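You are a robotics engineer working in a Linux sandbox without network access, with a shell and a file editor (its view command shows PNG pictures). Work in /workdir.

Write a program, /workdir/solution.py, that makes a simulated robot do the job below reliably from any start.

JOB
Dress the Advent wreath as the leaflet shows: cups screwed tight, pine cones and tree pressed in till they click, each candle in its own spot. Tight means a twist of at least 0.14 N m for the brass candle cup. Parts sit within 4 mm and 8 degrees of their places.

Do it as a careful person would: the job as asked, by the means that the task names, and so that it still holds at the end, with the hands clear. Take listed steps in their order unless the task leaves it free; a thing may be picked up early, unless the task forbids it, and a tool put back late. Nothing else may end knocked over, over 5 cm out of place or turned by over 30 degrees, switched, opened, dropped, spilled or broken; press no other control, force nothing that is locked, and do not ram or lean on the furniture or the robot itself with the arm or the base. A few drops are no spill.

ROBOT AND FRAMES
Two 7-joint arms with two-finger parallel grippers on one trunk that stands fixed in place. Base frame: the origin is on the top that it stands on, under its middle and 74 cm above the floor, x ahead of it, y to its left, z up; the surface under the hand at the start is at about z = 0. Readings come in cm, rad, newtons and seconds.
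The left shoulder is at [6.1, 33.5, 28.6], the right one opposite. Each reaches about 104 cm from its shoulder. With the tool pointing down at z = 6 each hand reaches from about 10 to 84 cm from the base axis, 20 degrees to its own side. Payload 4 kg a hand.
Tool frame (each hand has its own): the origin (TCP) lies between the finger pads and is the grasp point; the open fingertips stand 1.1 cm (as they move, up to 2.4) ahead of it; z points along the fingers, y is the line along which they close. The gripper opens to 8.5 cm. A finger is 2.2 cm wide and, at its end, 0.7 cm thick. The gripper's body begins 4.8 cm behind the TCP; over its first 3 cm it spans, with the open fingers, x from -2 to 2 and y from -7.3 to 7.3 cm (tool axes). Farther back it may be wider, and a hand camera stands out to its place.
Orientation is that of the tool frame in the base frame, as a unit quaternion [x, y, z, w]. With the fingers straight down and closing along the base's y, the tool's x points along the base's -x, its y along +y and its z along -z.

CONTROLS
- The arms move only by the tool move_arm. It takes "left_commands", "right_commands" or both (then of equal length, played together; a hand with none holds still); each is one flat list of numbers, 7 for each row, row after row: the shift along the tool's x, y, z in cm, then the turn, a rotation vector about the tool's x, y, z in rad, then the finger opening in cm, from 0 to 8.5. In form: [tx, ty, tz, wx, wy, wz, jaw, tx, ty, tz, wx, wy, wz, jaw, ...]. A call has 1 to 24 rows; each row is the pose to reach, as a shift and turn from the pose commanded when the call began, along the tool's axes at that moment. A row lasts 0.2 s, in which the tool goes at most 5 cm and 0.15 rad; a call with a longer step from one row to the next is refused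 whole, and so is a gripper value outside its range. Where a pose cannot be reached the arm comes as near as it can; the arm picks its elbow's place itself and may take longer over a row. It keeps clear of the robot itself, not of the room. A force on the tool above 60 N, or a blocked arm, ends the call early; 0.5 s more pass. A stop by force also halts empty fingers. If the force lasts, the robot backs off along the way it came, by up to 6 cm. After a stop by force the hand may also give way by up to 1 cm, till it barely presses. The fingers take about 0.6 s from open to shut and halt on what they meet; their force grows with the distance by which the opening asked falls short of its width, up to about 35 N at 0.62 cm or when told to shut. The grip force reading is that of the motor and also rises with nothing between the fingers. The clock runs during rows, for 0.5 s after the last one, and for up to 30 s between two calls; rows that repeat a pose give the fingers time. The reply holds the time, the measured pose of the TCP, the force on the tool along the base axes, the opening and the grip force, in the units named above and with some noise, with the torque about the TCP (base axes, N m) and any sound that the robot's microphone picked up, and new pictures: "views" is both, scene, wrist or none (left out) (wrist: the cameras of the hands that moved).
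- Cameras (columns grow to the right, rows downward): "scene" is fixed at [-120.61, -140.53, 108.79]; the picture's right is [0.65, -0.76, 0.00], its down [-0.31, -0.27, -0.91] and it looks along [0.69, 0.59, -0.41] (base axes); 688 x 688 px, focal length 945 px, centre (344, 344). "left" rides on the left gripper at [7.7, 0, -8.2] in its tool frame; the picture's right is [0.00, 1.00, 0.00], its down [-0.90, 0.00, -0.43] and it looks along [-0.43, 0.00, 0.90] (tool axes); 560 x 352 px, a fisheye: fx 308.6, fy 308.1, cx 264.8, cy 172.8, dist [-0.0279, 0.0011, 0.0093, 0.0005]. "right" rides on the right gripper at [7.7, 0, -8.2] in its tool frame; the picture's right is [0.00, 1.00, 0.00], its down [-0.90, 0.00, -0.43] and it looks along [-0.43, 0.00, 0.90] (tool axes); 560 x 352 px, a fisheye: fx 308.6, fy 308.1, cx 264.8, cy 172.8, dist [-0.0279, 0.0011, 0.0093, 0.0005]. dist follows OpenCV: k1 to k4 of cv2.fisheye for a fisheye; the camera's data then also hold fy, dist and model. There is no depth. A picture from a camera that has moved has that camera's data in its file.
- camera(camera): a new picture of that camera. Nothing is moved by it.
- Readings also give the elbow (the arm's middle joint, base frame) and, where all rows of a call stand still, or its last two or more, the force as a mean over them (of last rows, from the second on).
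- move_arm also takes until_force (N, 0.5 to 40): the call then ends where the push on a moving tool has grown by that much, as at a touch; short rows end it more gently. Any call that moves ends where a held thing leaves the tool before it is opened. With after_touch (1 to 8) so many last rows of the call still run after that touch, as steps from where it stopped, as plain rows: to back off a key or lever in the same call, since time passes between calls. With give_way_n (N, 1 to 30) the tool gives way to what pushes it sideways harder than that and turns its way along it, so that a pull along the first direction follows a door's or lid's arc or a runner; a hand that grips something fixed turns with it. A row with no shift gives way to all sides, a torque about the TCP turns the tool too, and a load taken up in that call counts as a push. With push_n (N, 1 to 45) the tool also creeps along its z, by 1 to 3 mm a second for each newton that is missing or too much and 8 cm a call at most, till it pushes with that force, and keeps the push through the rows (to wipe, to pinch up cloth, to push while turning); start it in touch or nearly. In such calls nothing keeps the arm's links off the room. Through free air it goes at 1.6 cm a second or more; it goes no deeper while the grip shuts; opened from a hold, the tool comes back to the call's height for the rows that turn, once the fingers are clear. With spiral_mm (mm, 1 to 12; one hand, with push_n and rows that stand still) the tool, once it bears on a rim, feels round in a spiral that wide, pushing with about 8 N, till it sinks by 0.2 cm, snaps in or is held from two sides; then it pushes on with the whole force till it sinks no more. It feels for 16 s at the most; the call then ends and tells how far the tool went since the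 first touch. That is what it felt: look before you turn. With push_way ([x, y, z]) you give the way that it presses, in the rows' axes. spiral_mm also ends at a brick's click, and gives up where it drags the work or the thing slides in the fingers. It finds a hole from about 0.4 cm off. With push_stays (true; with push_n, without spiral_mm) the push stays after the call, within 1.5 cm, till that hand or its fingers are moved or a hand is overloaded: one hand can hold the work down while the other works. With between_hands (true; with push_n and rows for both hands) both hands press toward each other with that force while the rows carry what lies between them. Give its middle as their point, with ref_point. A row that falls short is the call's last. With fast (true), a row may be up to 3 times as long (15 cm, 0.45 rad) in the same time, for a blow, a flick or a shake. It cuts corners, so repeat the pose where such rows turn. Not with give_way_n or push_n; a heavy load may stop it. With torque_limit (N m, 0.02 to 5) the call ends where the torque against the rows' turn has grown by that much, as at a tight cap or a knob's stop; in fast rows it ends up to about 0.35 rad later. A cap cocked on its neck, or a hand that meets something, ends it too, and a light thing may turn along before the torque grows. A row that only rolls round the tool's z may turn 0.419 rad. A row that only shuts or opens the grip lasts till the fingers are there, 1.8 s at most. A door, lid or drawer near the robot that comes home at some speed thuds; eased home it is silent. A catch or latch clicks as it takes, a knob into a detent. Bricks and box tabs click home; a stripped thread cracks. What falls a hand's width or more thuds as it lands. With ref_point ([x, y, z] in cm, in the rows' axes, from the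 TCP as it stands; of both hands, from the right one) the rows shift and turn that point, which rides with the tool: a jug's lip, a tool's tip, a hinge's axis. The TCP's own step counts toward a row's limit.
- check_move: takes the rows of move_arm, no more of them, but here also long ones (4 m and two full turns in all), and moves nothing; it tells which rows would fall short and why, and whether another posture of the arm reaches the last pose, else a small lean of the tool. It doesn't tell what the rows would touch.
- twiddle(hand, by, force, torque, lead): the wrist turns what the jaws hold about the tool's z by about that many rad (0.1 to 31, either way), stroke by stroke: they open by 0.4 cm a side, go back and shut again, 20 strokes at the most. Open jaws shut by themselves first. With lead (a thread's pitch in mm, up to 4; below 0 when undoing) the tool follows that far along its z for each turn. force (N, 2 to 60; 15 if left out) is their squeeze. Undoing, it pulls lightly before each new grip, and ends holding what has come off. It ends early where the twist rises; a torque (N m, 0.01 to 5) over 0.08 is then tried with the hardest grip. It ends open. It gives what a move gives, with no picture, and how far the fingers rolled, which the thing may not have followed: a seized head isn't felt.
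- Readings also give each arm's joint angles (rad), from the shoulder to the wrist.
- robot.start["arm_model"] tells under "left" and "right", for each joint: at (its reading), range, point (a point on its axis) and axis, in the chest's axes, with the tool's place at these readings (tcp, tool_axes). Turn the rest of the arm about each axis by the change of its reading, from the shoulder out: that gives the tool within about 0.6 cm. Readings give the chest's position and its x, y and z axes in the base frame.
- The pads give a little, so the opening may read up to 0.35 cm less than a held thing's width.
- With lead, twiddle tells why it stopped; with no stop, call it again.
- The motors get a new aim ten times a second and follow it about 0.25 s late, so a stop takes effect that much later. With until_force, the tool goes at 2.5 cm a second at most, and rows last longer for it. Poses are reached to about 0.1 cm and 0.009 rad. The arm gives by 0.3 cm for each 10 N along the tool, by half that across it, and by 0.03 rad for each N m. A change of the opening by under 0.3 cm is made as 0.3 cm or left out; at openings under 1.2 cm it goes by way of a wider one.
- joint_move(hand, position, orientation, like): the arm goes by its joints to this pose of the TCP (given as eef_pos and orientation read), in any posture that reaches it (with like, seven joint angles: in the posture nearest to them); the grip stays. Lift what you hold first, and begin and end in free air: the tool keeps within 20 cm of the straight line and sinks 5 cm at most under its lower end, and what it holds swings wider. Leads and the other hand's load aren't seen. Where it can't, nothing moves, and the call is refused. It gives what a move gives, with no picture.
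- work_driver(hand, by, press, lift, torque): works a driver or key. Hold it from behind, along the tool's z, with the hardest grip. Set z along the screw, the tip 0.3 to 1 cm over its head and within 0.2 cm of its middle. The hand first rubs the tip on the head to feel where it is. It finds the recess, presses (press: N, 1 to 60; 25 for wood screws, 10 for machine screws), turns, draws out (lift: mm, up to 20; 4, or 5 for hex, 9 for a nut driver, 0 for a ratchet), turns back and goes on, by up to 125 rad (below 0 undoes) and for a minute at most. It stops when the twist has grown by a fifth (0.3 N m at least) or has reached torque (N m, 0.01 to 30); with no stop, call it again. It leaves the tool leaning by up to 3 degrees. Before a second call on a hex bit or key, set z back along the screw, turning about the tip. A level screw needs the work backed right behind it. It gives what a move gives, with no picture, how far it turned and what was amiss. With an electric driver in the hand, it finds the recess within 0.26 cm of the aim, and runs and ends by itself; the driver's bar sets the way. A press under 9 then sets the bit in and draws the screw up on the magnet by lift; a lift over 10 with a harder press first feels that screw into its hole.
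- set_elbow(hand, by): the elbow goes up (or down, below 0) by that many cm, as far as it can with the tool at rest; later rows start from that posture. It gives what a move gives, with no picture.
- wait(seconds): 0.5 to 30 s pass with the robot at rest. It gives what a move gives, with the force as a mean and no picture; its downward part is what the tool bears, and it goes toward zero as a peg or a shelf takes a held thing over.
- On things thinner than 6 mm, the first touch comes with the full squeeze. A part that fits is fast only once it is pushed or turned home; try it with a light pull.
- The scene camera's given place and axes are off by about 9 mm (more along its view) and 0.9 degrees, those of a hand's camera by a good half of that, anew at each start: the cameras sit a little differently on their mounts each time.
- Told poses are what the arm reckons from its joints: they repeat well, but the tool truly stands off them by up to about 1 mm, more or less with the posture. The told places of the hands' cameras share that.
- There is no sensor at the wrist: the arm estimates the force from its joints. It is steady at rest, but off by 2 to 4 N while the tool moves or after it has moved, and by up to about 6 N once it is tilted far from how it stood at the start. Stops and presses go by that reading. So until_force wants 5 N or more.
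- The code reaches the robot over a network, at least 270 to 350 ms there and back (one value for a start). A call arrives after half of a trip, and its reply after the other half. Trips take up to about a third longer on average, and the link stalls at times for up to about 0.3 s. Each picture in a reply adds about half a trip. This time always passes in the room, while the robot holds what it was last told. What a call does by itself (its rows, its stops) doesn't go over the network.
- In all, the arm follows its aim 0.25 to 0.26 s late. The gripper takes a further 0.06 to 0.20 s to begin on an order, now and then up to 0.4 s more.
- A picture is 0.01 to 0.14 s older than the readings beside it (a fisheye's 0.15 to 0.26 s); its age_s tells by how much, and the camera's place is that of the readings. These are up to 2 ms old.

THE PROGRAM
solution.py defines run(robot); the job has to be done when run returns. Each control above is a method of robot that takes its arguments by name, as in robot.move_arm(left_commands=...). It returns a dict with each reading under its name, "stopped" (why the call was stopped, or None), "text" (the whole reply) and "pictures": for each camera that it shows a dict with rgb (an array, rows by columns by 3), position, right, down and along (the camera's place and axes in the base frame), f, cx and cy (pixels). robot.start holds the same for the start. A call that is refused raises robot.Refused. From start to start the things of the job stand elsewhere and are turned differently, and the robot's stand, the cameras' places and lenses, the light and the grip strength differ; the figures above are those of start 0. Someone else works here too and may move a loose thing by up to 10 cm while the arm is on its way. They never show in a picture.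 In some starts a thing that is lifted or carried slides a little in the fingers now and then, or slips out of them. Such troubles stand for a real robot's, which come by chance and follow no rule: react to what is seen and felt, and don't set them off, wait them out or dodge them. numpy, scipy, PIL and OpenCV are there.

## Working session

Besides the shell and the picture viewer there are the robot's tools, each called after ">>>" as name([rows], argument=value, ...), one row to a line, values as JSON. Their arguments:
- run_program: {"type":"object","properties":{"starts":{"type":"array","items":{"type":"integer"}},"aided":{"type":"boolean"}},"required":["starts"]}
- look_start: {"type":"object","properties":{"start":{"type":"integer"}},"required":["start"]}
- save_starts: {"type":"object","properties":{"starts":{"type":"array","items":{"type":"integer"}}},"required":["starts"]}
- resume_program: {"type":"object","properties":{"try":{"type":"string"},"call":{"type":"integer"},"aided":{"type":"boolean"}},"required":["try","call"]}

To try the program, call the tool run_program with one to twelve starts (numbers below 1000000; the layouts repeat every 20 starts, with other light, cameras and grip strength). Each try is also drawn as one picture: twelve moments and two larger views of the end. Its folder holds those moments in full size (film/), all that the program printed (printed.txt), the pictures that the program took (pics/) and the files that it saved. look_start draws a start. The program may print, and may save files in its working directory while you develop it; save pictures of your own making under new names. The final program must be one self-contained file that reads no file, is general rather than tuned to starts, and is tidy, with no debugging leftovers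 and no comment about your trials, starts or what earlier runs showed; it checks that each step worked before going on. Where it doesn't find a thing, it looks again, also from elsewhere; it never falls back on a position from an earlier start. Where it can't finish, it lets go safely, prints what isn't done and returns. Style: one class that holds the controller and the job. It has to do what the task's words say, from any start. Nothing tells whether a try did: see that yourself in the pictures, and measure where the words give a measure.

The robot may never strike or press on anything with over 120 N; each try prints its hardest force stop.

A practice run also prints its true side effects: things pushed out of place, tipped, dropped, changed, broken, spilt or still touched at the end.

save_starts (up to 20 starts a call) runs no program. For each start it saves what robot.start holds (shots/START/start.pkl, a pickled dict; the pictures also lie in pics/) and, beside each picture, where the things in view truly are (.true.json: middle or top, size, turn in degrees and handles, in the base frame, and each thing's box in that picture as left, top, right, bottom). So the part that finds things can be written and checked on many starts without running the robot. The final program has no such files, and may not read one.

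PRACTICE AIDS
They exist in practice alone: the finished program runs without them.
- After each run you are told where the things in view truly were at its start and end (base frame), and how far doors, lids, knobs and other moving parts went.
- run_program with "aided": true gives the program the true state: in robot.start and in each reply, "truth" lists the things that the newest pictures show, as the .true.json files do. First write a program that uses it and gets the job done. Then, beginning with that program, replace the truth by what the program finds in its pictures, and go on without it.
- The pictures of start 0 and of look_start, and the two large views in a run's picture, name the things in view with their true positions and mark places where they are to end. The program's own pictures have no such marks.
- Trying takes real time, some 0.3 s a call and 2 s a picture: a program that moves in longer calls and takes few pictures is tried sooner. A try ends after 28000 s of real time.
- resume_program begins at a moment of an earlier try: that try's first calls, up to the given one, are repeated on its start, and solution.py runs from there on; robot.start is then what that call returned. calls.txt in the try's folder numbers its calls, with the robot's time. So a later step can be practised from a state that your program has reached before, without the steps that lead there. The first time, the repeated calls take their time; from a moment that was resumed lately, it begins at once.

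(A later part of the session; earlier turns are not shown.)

View /workdir/pics/m.png

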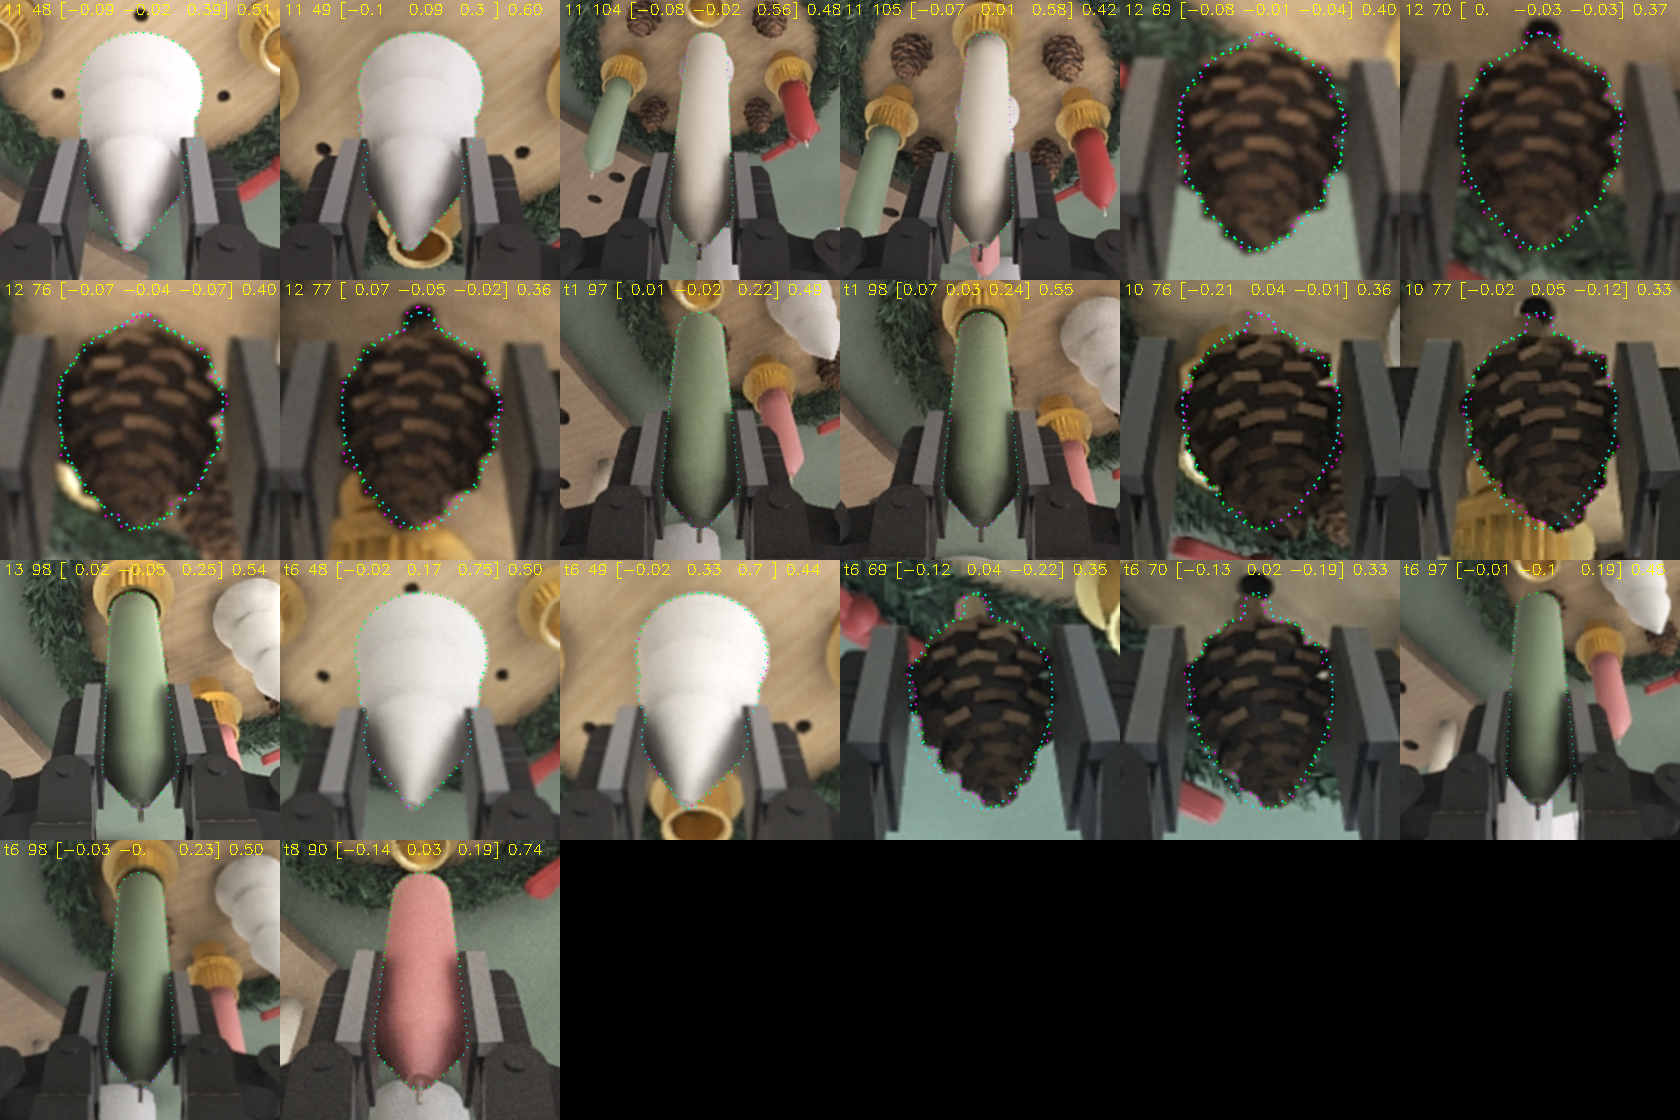

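```bash
cd /workdir && ls -la . dev runs && cat mk && wc -l dev/*.py && cat dev/core.py
```

```text
.:
total 76
drwxr-xr-x  8 agent agent  4096 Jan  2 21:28 .
drwxr-xr-x 22 root  root   4096 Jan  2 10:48 ..
drwxr-xr-x  2 agent agent  4096 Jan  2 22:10 __pycache__
drwxr-xr-x  2 agent agent  4096 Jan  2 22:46 dev
-rwxr-xr-x  1 agent agent   142 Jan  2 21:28 mk
drwxr-xr-x  2 agent agent  4096 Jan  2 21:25 pics
drwxr-xr-x 25 agent agent  4096 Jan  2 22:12 runs
drwxr-xr-x 22 agent agent  4096 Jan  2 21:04 shots
-rw-r--r--  1 agent agent 36806 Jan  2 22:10 solution.py
drwxr-xr-x  3 agent agent  4096 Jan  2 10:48 start0

dev:
total 116
drwxr-xr-x 2 agent agent  4096 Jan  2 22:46 .
drwxr-xr-x 8 agent agent  4096 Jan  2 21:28 ..
-rw-r--r-- 1 agent agent  3277 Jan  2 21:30 aid.py
-rw-r--r-- 1 agent agent  3584 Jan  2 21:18 base0.py
-rw-r--r-- 1 agent agent 30672 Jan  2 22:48 core.py
-rw-r--r-- 1 agent agent 30658 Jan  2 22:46 core_v1.py
-rw-r--r-- 1 agent agent  1411 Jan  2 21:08 geo.py
-rw-r--r-- 1 agent agent  2871 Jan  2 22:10 hooks.py
-rw-r--r-- 1 agent agent   652 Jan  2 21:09 kin.py
-rw-r--r-- 1 agent agent   561 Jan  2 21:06 mont.py
-rw-r--r-- 1 agent agent  2455 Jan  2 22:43 off.py
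-rw-r--r-- 1 agent agent   262 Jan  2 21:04 truth.py
-rw-r--r-- 1 agent agent 10826 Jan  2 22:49 vis.py

runs:
total 100
drwxr-xr-x 25 agent agent 4096 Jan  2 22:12 .
drwxr-xr-x  8 agent agent 4096 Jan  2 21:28 ..
drwxr-xr-x  3 agent agent 4096 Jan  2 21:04 002_start1
drwxr-xr-x  4 agent agent 4096 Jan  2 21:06 003_start0
drwxr-xr-x  4 agent agent 4096 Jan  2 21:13 004_start0
drwxr-xr-x  4 agent agent 4096 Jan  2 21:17 005_start0
drwxr-xr-x  4 agent agent 4096 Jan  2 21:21 006_start0
drwxr-xr-x  4 agent agent 4096 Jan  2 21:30 007_start0
drwxr-xr-x  4 agent agent 4096 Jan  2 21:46 008_start0
drwxr-xr-x  4 agent agent 4096 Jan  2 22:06 009_start11
drwxr-xr-x  4 agent agent 4096 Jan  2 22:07 009_start12
drwxr-xr-x  4 agent agent 4096 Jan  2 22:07 009_start18
drwxr-xr-x  4 agent agent 4096 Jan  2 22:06 009_start4
drwxr-xr-x  4 agent agent 4096 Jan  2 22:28 010_start1
drwxr-xr-x  4 agent agent 4096 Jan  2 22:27 010_start10
drwxr-xr-x  4 agent agent 4096 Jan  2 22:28 010_start13
drwxr-xr-x  4 agent agent 4096 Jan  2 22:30 010_start14
drwxr-xr-x  4 agent agent 4096 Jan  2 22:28 010_start16
drwxr-xr-x  4 agent agent 4096 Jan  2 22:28 010_start2
drwxr-xr-x  4 agent agent 4096 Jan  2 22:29 010_start3
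drwxr-xr-x  4 agent agent 4096 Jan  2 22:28 010_start5
drwxr-xr-x  4 agent agent 4096 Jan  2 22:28 010_start6
drwxr-xr-x  4 agent agent 4096 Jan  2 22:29 010_start7
drwxr-xr-x  4 agent agent 4096 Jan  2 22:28 010_start8
drwxr-xr-x  4 agent agent 4096 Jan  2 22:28 010_start9
#!/bin/bash
cd /workdir; cat dev/core.py > solution.py
for f in "$@"; do cat dev/$f.py >> solution.py; done
python3 -m py_compile solution.py
   56 dev/aid.py
   55 dev/base0.py
  627 dev/core.py
  627 dev/core_v1.py
   26 dev/geo.py
   59 dev/hooks.py
   13 dev/kin.py
   10 dev/mont.py
   42 dev/off.py
    7 dev/truth.py
  174 dev/vis.py
 1696 total
"""Dress the Advent wreath: cups screwed on, tree and cones clicked in, candles set in their cups."""
from types import SimpleNamespace

import cv2
import numpy as np
from scipy.optimize import least_squares
from scipy.spatial.transform import Rotation

HANDS = ("left", "right")
UP = np.array([0.0, 0.0, 1.0])

# Sizes in cm. Outlines are (height above the part's foot, radius).
BOARD_TOP, PLATE_TOP, RING = 1.8, 2.4, 7.2
CANDLES = {"red": 7.5, "pink": 9.0, "green": 10.5, "cream": 12.0}
OUTLINE = {
    "cup": [(0, .87), (1.25, .87), (1.25, 2.1), (1.42, 2.1), (1.42, 1.48), (3.4, 1.48)],
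    "cone": [(0, .3), (1.4, .3), (1.4, .65), (2.0, 1.16), (2.8, 1.43), (3.6, 1.33), (4.4, 1.03), (5.2, .59), (5.6, .3)],
    "tree": [(0, .35), (1.4, .35), (1.4, .8), (3.1, .8), (3.1, 2.42), (5.8, 1.3), (5.8, 1.96), (8.5, .9), (8.5, 1.45),
             (11.0, .2)],
    **{name: [(0, 1.1), (tall - 1.15, 1.1), (tall, .28)] for name, tall in CANDLES.items()},
}
# Where a part is held: height above its foot, how far that lies ahead of the TCP, and the width there.
GRIP = {"cup": (2.6, 1.5, 2.95), "cone": (3.1, 1.4, 3.1), "tree": (8.5, 1.2, 2.75),
        **{name: (tall - 2.6, 1.0, 2.2) for name, tall in CANDLES.items()}}
# Height of a part's foot where it meets the mouth of its seat, and where it is home.
SEAT = {"cup": (4.5, 3.6), "cone": (PLATE_TOP, 1.0), "tree": (PLATE_TOP, 1.0), **{name: (7.0, 5.0) for name in CANDLES}}
# The leaflet's steps: part, and its place in degrees anticlockwise from the bow (None is the middle).
STEPS = [("cup", 45), ("cup", 135), ("cup", 315), ("cup", 225), ("tree", None),
         ("cone", 90), ("cone", 180), ("cone", 0), ("cone", 270),
         ("red", 45), ("pink", 315), ("green", 225), ("cream", 135)]
TIGHT = 0.25


def wrap(angle):
    return (angle + np.pi) % (2 * np.pi) - np.pi


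def heading(angle):
    return np.array([np.cos(angle), np.sin(angle), 0.0])


def tool_axes(yaw, tilt):
    """The camera side faces yaw, the fingers close level, and the wrist leans to the camera side by tilt."""
    out, side = heading(yaw), -heading(yaw + np.pi / 2)
    return np.stack([np.cos(tilt) * out - np.sin(tilt) * UP, side, -np.sin(tilt) * out - np.cos(tilt) * UP], axis=1)


def surface(outline, foot, axis, step=0.7):
    """Points on a turned shape."""
    across = np.linalg.svd(np.reshape(axis, (1, 3)))[2][1:]
    points = []
    for a, b in zip(outline, outline[1:]):
        for h, r in np.linspace(a, b, 2 + int(np.hypot(*np.subtract(a, b)) / step)):
            turn = np.linspace(0, 2 * np.pi, 4 + int(2 * np.pi * r / step), endpoint=False)
            points.append(foot + h * axis + r * np.c_[np.cos(turn), np.sin(turn)] @ across)
    return np.vstack(points)


def hand_boxes(gap):
    """The gripper, its camera and the wrist as boxes in the tool frame, fingers mirrored to y > 0."""
    y, tip = gap / 2, 1.1 + (np.sqrt(32.7 - (gap / 2 - .5) ** 2) - 4.3)
    return np.array([[(-1.1, y, tip - 3.8), (1.1, y + .75, tip)],
                     [(-.8, y, tip - 3.8), (.8, y + 1.4, tip - .6)],
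                     [(-1.95, y, tip - 5.3), (1.95, y + 1.4, tip - 3.8)],
                     [(-1.4, y, tip - 5.7), (1.4, y + 3.15, tip - 4.4)],
                     [(-2, 1.5, -4.8), (2, min(y + 4.0, 7.3), tip - 5.5)],
                     [(-2, 0, -7.8), (2, min(y + 4.5, 7.3), -4.6)],
                     [(-3.8, 0, -14), (3.8, 4.5, -7.8)],
                     [(-4.7, 0, -35), (4.7, 4.7, -14)],
                     [(3.8, 0, -13), (10.5, 2.6, -7.2)],
                     [(0, 0, -18), (8, 4.6, -14)]])


def box_distance(points, boxes):
    points = np.c_[points[:, 0], np.abs(points[:, 1]), points[:, 2]][:, None]
    out = np.maximum(boxes[:, 0] - points, points - boxes[:, 1])
    return (np.linalg.norm(np.maximum(out, 0), axis=2) + np.minimum(out.max(axis=2), 0)).min(initial=9.0)


class Trouble(Exception):
    """A step did not work."""


class WreathJob:
    def __init__(self, robot):
        self.robot = robot
        self.now = robot.start
        self.heard = ""
        self.jaw = {hand: 8.5 for hand in HANDS}
        self.aim = {hand: self.measured(hand) for hand in HANDS}
        self.held = {hand: None for hand in HANDS}
        self.mount = {hand: np.zeros(6) for hand in HANDS}
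        self.parts = []
        self.wreath = None
        self.leaflet = np.zeros((0, 3))
        self.boards = np.zeros((0, 3))
        self.arm = {}
        for hand in HANDS:
            model = robot.start["arm_model"][hand]
            joints = np.array(model["point"] + [model["tcp"]]) + robot.start["chest position"]
            links = np.linalg.norm(np.diff(joints[[1, 3, 5, 7]], axis=0), axis=1)
            self.arm[hand] = np.r_[joints[0, :2], joints[1, 2]], links
        foot = surface([(0, 5), (4.5, 5), (4.5, 3.8), (10, 3.8)], np.zeros(3), UP, 1.5)
        plate = np.mgrid[-2:9.1:1, -2.5:2.6:1, 10:12.1:2].reshape(3, -1).T
        pole = surface([(0, 2), (45, 2)], np.array([.5, 0, 12]), np.array([-.26, 0, .966]), 2.0)
        posts = [surface([(0, 5), (34, 6)], self.arm[hand][0] * (1, 1, 0), UP, 2.5) for hand in HANDS]
        self.trunk = np.vstack([foot, plate, pole, *posts])

    # ---------------------------------------------------------------- arms

    def log(self, *words):
        pass

    def measured(self, hand):
        return np.array(self.now[hand + "_eef_pos"]), Rotation.from_quat(self.now[hand + "_orientation"]).as_matrix()

    def gap(self, hand):
        return self.now[hand + "_finger_gap"]

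    def unwound(self, hand, pose):
        """The pose with its yaw counted from the middle of the wrist's range."""
        pose = np.array(pose, float)
        out = pose[:3] - self.arm[hand][0]
        bearing = np.arctan2(out[1], out[0])
        pose[3] = bearing + wrap(pose[3] - bearing)
        return pose

    def pose(self, hand):
        """The commanded pose as x, y, z, yaw, tilt."""
        place, axes = self.aim[hand]
        return self.unwound(hand, [*place, np.arctan2(axes[0, 1], -axes[1, 1]), np.arctan2(-axes[2, 0], -axes[2, 2])])

    def posture(self, hand, pose):
        """Joint angles with the elbow straight up."""
        shoulder, (upper, fore, wrist) = self.arm[hand]
        axes = tool_axes(*pose[3:])
        out = pose[:3] - wrist * axes[:, 2] - shoulder
        bearing = np.arctan2(out[1], out[0])
        elbow = np.arccos(np.clip((out @ out - upper ** 2 - fore ** 2) / (2 * upper * fore), -1, 1))
        pitch = np.arctan2(np.hypot(*out[:2]), out[2]) - np.arctan2(fore * np.sin(elbow), upper + fore * np.cos(elbow))
        rest = tool_axes(bearing, pitch + elbow - np.pi).T @ axes
        roll, bend = np.arctan2(-rest[1, 2], -rest[0, 2]), np.arccos(np.clip(rest[2, 2], -1, 1))
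        spin = np.arctan2(-rest[2, 1], rest[2, 0])
        side = 1 if hand == "left" else -1
        return np.array([-side * bearing, pitch, 0, elbow, side * roll, bend, side * spin])

    def reaches(self, hand, pose):
        q = self.posture(hand, pose)
        return abs(q[0]) < 2.4 and .3 < q[3] < 2.48 and abs(q[4]) < 2.2 and .2 < q[5] < 1.95 and abs(q[6]) < 2.7

    def call(self, control, hand, /, **arguments):
        """Run a control that moves a hand, and keep track of the commanded pose and of sounds."""
        self.now = getattr(self.robot, control)(**arguments)
        self.heard += str(self.now.get("heard") or "")
        if (control != "move_arm" or self.now["stopped"] or "push_n" in arguments
                or np.linalg.norm(self.measured(hand)[0] - self.aim[hand][0]) > .5):
            self.aim[hand] = self.measured(hand)
        return self.now["stopped"]

    def play(self, hand, frames, **options):
        """One move_arm call through these (place, axes) frames."""
        place, axes = self.aim[hand]
        rows = [[*(axes.T @ (p - place)), *Rotation.from_matrix(axes.T @ a).as_rotvec(), self.jaw[hand]]
                for p, a in frames]
        self.aim[hand] = frames[-1]
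        return self.call("move_arm", hand, **{hand + "_commands": np.ravel(rows).tolist()}, **options)

    def between(self, hand, poses, step):
        """Poses one row apart along the corners given."""
        poses = [self.unwound(hand, pose) for pose in poses]
        rows = []
        for a, b in zip(poses, poses[1:]):
            count = max(np.linalg.norm(b[:3] - a[:3]) / step, np.hypot(*(b[3:] - a[3:])) / .12)
            if count > 1e-3:
                rows += list(np.linspace(a, b, int(np.ceil(count)) + 1)[1:])
        return rows or poses[-1:]

    def move(self, hand, *poses, step=4.0, **options):
        """Go through the poses on straight lines; tells why it stopped, if it did."""
        frames = [(row[:3], tool_axes(*row[3:])) for row in self.between(hand, [self.pose(hand), *poses], step)]
        for first in range(0, len(frames), 24):
            stopped = self.play(hand, frames[first:first + 24], **options)
            if stopped:
                return stopped
        return None

    def shift(self, hand, by, **options):
        return self.move(hand, self.pose(hand) + np.r_[by, 0, 0], **options)

    def stay(self, hand, rows=1, jaw=None, **options):
        if jaw is not None:
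            self.jaw[hand] = float(np.clip(jaw, 0, 8.5))
        return self.play(hand, [self.aim[hand]] * rows, **options)

    def settle(self, hand, place):
        """Take out what the arm misses a place by."""
        for _ in range(3):
            miss = place - self.measured(hand)[0]
            if np.linalg.norm(miss[:2]) < .035:
                break
            self.shift(hand, miss)

    def swing(self, hand, pose):
        """Go to a pose in free air by the joints, ending with the elbow up."""
        self.call("joint_move", hand, hand=hand, position=pose[:3].tolist(), like=self.posture(hand, pose).tolist(),
                  orientation=Rotation.from_matrix(tool_axes(*pose[3:])).as_quat().tolist())

    # ---------------------------------------------------------------- room for the hand

    def obstacles(self, but=None):
        """Points on all that stands in the way."""
        points = [self.trunk, self.leaflet]
        if self.wreath is not None:
            middle = np.r_[self.wreath[:2], 0]
            points.append(surface([(2.4, 10.2), (4.3, 10.8), (4.9, 12.2), (4.3, 13.6), (1, 14.2)], middle, UP, 1.0))
            points.append(surface([(1, 3), (5.4, 3), (5.4, 0)], middle + 13 * heading(self.wreath[2]), UP, 1.0))
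            points += [surface([(2.4, 1.1), (3.6, 1.1), (4.5, .3)], self.spot(angle, 0), UP)
                       for angle in (45, 135, 225, 315)]
        points += [surface(OUTLINE[part.kind], part.foot, part.axis) for part in self.parts
                   if all(part is not other for other in (but, *self.held.values()))]
        return np.vstack(points)

    def floor(self, points):
        """Height of the table, board or plate under each point."""
        height = np.zeros(len(points))
        if len(self.boards):
            near = np.linalg.norm(points[:, None, :2] - self.boards[:, :2], axis=2).min(axis=1) < 1.0
            height[near] = BOARD_TOP
        if self.wreath is not None:
            height[np.linalg.norm(points[:, :2] - self.wreath[:2], axis=1) < 13] = PLATE_TOP
        return height

    def room(self, pose, gap, obstacles, part=None):
        """Least distance of the hand, and of a part that it carries, from the obstacles; below 0 if on the floor."""
        axes, boxes = tool_axes(*pose[3:]), hand_boxes(gap)
        local = (obstacles - pose[:3]) @ axes
        local = local[np.abs(local[:, :2]).max(axis=1) < 14]
        room = box_distance(local, boxes)
        corners = np.array([(box[i, 0], side * box[1, 1], box[1, 2]) for box in boxes for i in (0, 1) for side in (-1, 1)])
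        low = pose[:3] + corners @ axes.T
        if part is not None:
            foot, axis = part.in_hand
            tall, wide = np.max(OUTLINE[part.kind], axis=0)
            along = (local - foot) @ axis
            off = np.linalg.norm(local - foot - along[:, None] * axis, axis=1) - wide
< truncated lines 320-388 >
...t(self, view, pixels, z):
        place, rays = self.eye(view)[0], self.rays(view, pixels)
        return place + rays * (z - place[2]) / np.minimum(rays[..., 2:], -1e-3)

    def looking_at(self, point, yaw, distance, slant=0.0):
        """The pose whose camera looks at a point from that far, slanted from straight above."""
        axes = tool_axes(yaw, slant - .445)
        place = point + distance * (np.cos(slant) * UP + np.sin(slant) * heading(yaw)) - axes @ (7.7, 0, -8.2)
        return np.r_[place, yaw, slant - .445]

    # ---------------------------------------------------------------- the wreath

    def spot(self, angle, z, wreath=None):
        x, y, bow = self.wreath if wreath is None else wreath
        return np.array([x, y, z]) + (0 if angle is None else RING * heading(bow + np.radians(angle)))

    def holes(self, view):
        """Pixels of the round dark dots with light wood all round them."""
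        grey = cv2.GaussianBlur(view.rgb[..., 0].astype(np.float32), (0, 0), .7)
        wood = cv2.morphologyEx(grey, cv2.MORPH_CLOSE, cv2.getStructuringElement(cv2.MORPH_ELLIPSE, (33, 33)))
        count, labels, boxes, middles = cv2.connectedComponentsWithStats((grey < .55 * wood).astype(np.uint8))
        turn = np.linspace(0, 2 * np.pi, 24, endpoint=False)
        circle = np.c_[np.cos(turn), np.sin(turn), 0 * turn]
        found = []
        for (_, _, _, _, area), middle in zip(boxes[1:], middles[1:]):
            if not 8 <= area <= 900:
                continue
            point = self.at_height(view, middle, PLATE_TOP)
            rim, ring = (self.project(view, point + r * circle).astype(np.float32) for r in (.4, .72))
            if ring.min() < 1 or (ring > np.array(grey.shape[::-1]) - 2).any():
                continue
            around = cv2.remap(grey, ring[None], None, cv2.INTER_LINEAR)[0]
            if not .45 < area / (cv2.contourArea(rim) + 1e-6) < 1.6 or around.min() < max(.72 * np.median(around), 60):
                continue
            inside = cv2.fillPoly(np.zeros(grey.shape, np.uint8), [np.round(ring).astype(np.int32)], 1) > 0
            dark = np.clip((.8 - grey[inside] / np.median(around)) / .35, 0, 1)
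            if dark.sum() > .6 * area:
                found.append(dark @ np.argwhere(inside)[:, ::-1] / dark.sum())
        return np.reshape(found, (-1, 2))

    def hole_pattern(self, view):
        """The wreath's middle and a direction to one of its ring holes, if a view shows enough holes."""
        points = self.at_height(view, self.holes(view), PLATE_TOP)[:, :2]
        for middle in points:
            out = points - middle
            ring = out[np.abs(np.linalg.norm(out, axis=1) - RING) < .6]
            fourfold = np.exp(4j * np.arctan2(ring[:, 1], ring[:, 0]))
            if len(ring) >= 3 and abs(fourfold.mean()) > .9:
                return np.r_[middle, np.angle(fourfold.mean()) / 4]
        return None

    def hole_matches(self, view, wreath, within):
        """Pairs of a hole's place on the wreath and its pixel."""
        pixels = self.holes(view)
        points = self.at_height(view, pixels, PLATE_TOP)
        pairs = []
        for angle in (None, 0, 90, 180, 270):
            off = np.linalg.norm(points - self.spot(angle, PLATE_TOP, wreath), axis=1)
            if off.min(initial=99) < within:
                pairs.append((angle, pixels[off.argmin()]))
        return pairs

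    def calibrate(self, hand, views):
        """Fit the camera's mount, and the wreath's place, to the holes as seen from several sides."""
        pairs = [(view, *pair) for view in views for pair in self.hole_matches(view, self.wreath, 2.5)]

        def misses(x):
            self.mount[hand] = x[:6]
            off = [self.project(view, self.spot(angle, PLATE_TOP, x[6:])) - pixel for view, angle, pixel in pairs]
            return np.r_[np.ravel(off), x[:3] / 2, x[3:6] / .04]

        fit = least_squares(misses, np.r_[self.mount[hand], self.wreath], loss="soft_l1", f_scale=.5, x_scale="jac")
        self.mount[hand], self.wreath = fit.x[:6], fit.x[6:]
        self.log("calibrate", hand, len(pairs), fit.x, "rms", np.std(fit.fun))
        return len(pairs) >= 14 and np.median(np.abs(fit.fun)) < .6

    # ---------------------------------------------------------------- handling

    def grasp_pose(self, part, yaw, tilt):
        height, ahead, _ = GRIP[part.kind]
        point = part.foot + height * part.axis
        axes = tool_axes(yaw, tilt)
        reach = np.cos(tilt) * (hand_boxes(GRIP[part.kind][2])[0, 1, 2] - ahead) + 1.1 * abs(np.sin(tilt))
        spare = point[2] - reach - self.floor(point[None])[0] - .2
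        return np.r_[point - (ahead - min(spare, 0) / np.cos(tilt)) * axes[:, 2], yaw, tilt]

    def holding_pose(self, part, foot, yaw):
        """The pose in which a held part stands upright with its foot at a place."""
        own_foot, axis = part.in_hand
        tilt = -np.arctan2(axis[0], -axis[2])
        return np.r_[foot - tool_axes(yaw, tilt) @ own_foot, yaw, tilt]

    def in_tool(self, part, pose):
        axes = tool_axes(*pose[3:])
        return axes.T @ (part.foot - pose[:3]), axes.T @ part.axis

    def ease(self, hand, pose, gap, obstacles, rise):
        """How well a pose, and the way straight down to it, suit the hand; None if they do not."""
        way = [pose + (0, 0, up, 0, 0) for up in (0, rise / 3, rise)]
        if not all(self.reaches(hand, row) for row in way):
            return None
        room = min(self.room(row, gap, obstacles) for row in way)
        return None if room < .1 else min(room, 1.2) + .1 * min(room, 4) - .12 * abs(self.posture(hand, pose)[6])

    def best_seating(self, hand, part, foot, obstacles):
        gap = GRIP[part.kind][2] + .6
        rated = [(self.ease(hand, self.holding_pose(part, foot, yaw), gap, obstacles, 5), yaw)
                 for yaw in np.radians(np.arange(0, 360, 15))]
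        return max((pair for pair in rated if pair[0] is not None), default=(None, None))

    def plan_grasp(self, part, goal, hands=HANDS):
        """The hand and grasp with which a part can be taken up and stood at the goal."""
        obstacles = self.obstacles(but=part)
        lean = np.arctan2(part.axis[1], part.axis[0])
        yaws = np.radians(np.arange(0, 360, 15)) if part.axis[2] > .99 else (lean, lean + np.pi)
        best, seating = None, {}
        for hand in hands:
            far = np.linalg.norm((part.foot - self.arm[hand][0])[:2])
            for skew in sorted(np.radians(np.arange(-60, 61, 7.5)), key=abs):
                cost = 2.5 * abs(skew) + .4 * (skew != 0) + max(0, far - 48) / 8
                if best is not None and 3.2 - cost < best[0]:
                    break
                for yaw in yaws:
                    pose = self.grasp_pose(part, yaw, skew + np.arctan2(part.axis @ heading(yaw), part.axis[2]))
                    ease = self.ease(hand, pose, GRIP[part.kind][2] + 1.8, obstacles, 6)
                    if ease is None or abs(pose[4]) > 1.2:
                        continue
                    if (hand, skew) not in seating:
                        carried = SimpleNamespace(kind=part.kind, in_hand=self.in_tool(part, pose))
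                        seating[hand, skew] = self.best_seating(hand, carried, goal, obstacles)[0]
                    if seating[hand, skew] is not None and (best is None or ease + seating[hand, skew] - cost > best[0]):
                        best = ease + seating[hand, skew] - cost, hand, pose
        self.log("plan", part.kind, part.foot, part.axis, best)
        return best and best[1:]

    def check_grip(self, hand):
        part = self.held[hand]
        if part is not None and self.gap(hand) < .8:
            self.held[hand] = None
            self.lost(part, hand)
            raise Trouble(f"the {part.kind} slipped out of the fingers")

    def use(self, hand):
        """Get the other hand out of the way."""
        other = HANDS[hand == "left"]
        if np.linalg.norm(self.pose(other)[:3] - self.home(other)[:3]) > 1:
            self.straighten(other)
            self.travel(other, self.home(other))
        self.straighten(hand)

    def pick(self, part, goal):
        """Take a part up; gives the hand."""
        for _ in range(4):
            plan = self.plan_grasp(part, goal)
            if plan is None:
                raise Trouble(f"the {part.kind} cannot be grasped where it is")
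            hand, pose = plan
            self.use(hand)
            self.jaw[hand] = 7.0
            self.travel(hand, pose + (0, 0, 7, 0, 0))
            before = part.foot
            self.locate(part, self.look(hand))
            if np.linalg.norm(part.foot - before) < 1.0:
                break
        else:
            raise Trouble(f"the {part.kind} does not keep its place")
        pose = self.grasp_pose(part, *pose[3:])
        self.jaw[hand] = GRIP[part.kind][2] + 1.8
        self.move(hand, pose + (0, 0, 5, 0, 0))
        stopped = self.move(hand, pose, step=.5, until_force=10)
        if stopped:
            self.shift(hand, 6 * UP)
            raise Trouble(f"the hand met something on its way to the {part.kind}")
        self.settle(hand, pose[:3])
        self.look(hand)
        self.stay(hand, jaw=0)
        place, axes = self.measured(hand)
        part.in_hand = axes.T @ (part.foot - place) * (1, 0, 1), axes.T @ part.axis * (1, 0, 1)
        self.held[hand] = part
        self.log("gripped", self.gap(hand), part.in_hand)
        self.look(hand)
        self.shift(hand, 2.5 * UP, step=1.0)
        self.check_grip(hand)
        self.look(hand)
        return hand

    def foot_of(self, hand):
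        place, axes = self.measured(hand)
        return place + axes @ self.held[hand].in_hand[0]

    def press(self, hand, force, rows, **options):
        way = self.aim[hand][1].T @ -UP
        stopped = self.stay(hand, rows, push_n=force, push_way=way.tolist(), **options)
        self.log("press", force, options, self.foot_of(hand), self.now[hand + "_wrist_force"], self.heard, stopped)

    def release(self, hand, rise=True):
        part = self.held[hand]
        place, axes = self.measured(hand)
        part.foot, part.axis = self.foot_of(hand), axes @ part.in_hand[1]
        self.held[hand] = None
        self.stay(hand, jaw=self.gap(hand) + .7)
        if rise:
            self.shift(hand, 5 * UP, step=2.0)

    def insert(self, hand, angle):
        """Bring the held part over its seat and feel it in."""
        part = self.held[hand]
        mouth, home = SEAT[part.kind]
        for attempt in range(4):
            _, yaw = self.best_seating(hand, part, self.spot(angle, home), self.obstacles())
            if yaw is None:
                raise Trouble(f"there is no room to put the {part.kind} in")
            self.travel(hand, self.holding_pose(part, self.spot(angle, mouth + 6), yaw))
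            self.track_wreath(self.look(hand))
            over = self.holding_pose(part, self.spot(angle, mouth + .4), yaw)
            self.move(hand, over, step=1.5)
            self.check_grip(hand)
            self.settle(hand, over[:3])
            self.look(hand)
            self.heard = ""
            self.shift(hand, (home - mouth - .7) * UP, step=.15, until_force=6)
            self.check_grip(hand)
            self.log("touch", self.foot_of(hand), self.spot(angle, mouth), self.now[hand + "_wrist_force"], self.heard)
            if self.foot_of(hand)[2] > mouth - .35:
                self.press(hand, 10, 2, spiral_mm=4)
            if self.foot_of(hand)[2] < mouth - .35:
                return
            self.shift(hand, 3 * UP, step=1.0)
        raise Trouble(f"the {part.kind} did not find its seat")

    def screw(self, hand):
        part = self.held[hand]
        if abs(self.pose(hand)[4]) > .03:
            self.release(hand)
            part.axis = UP
            pose = self.plan_grasp(part, part.foot, [hand])[1]
            self.jaw[hand] = GRIP["cup"][2] + 1.8
            self.travel(hand, pose + (0, 0, 4, 0, 0))
            self.move(hand, pose, step=1.5)
            self.settle(hand, pose[:3])
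        self.held[hand] = None
        rolled = 0
        for _ in range(4):
            stopped = self.call("twiddle", hand, hand=hand, by=25, lead=1.0, torque=TIGHT)
            rolled += self.now["fingers rolled"]
            self.log("twiddle", rolled, stopped, self.measured(hand)[0], self.heard)
            if stopped:
                break
        self.jaw[hand] = self.gap(hand)
        self.shift(hand, 5 * UP, step=2.0)

    def install(self, kind, angle):
        goal = self.spot(angle, SEAT[kind][1])
        part = self.choose(kind)
        hand = self.pick(part, goal)
        self.insert(hand, angle)
        if kind == "cup":
            self.screw(hand)
        else:
            for force in ((8,) if kind in CANDLES else (25, 35, 45)):
                self.press(hand, force, 6)
                if "snap" in self.heard:
                    break
            self.release(hand)
        part.seat = kind, angle
        part.foot, part.axis = self.spot(angle, SEAT[kind][1]), UP
        self.look(hand)

    def choose(self, kind):
        return min((part for part in self.parts if part.kind == kind and part.seat is None),
                   key=lambda part: np.linalg.norm(part.foot[:2] - self.wreath[:2]))

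    def survey(self):
        views = {hand: [] for hand in HANDS}
        for hand in HANDS:
            self.shift(hand, max(0, 33 - self.pose(hand)[2]) * UP)
            self.swing(hand, self.home(hand))
            views[hand].append(self.look(hand))
        self.first_guess(views)
        for hand in HANDS:
            side = np.sign(self.arm[hand][0][1])
            self.use(hand)
            for x, y, yaw in ((47, 27, .9), (20, 14, .5)):
                self.move(hand, self.looking_at(np.array([x, side * y, 0]), -side * yaw, 38, .1))
                views[hand].append(self.look(hand))
            middle = self.spot(None, PLATE_TOP)
            bearing = np.arctan2(*(middle - self.arm[hand][0])[1::-1])
            close = []
            for turn, height in ((-2.0, 24), (-1.3, 13), (0, 13), (1.3, 13), (2.0, 24)):
                yaw = bearing + turn
                self.move(hand, np.r_[middle[:2] - 1.0 * heading(yaw)[:2], height, yaw, 0])
                close.append(self.look(hand))
            if not self.calibrate(hand, close):
                print("calibration doubtful")
            views[hand] += close
        self.find_parts(views)

    def run(self):
        self.survey()
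        for kind, angle in STEPS:
            for attempt in range(2):
                try:
                    self.install(kind, angle)
                    break
                except Trouble as trouble:
                    print("trouble:", trouble)
                    self.log("trouble:", trouble)
                    self.recover()
        for hand in HANDS:
            self.use(hand)


def run(robot):
    WreathJob(robot).run()
```

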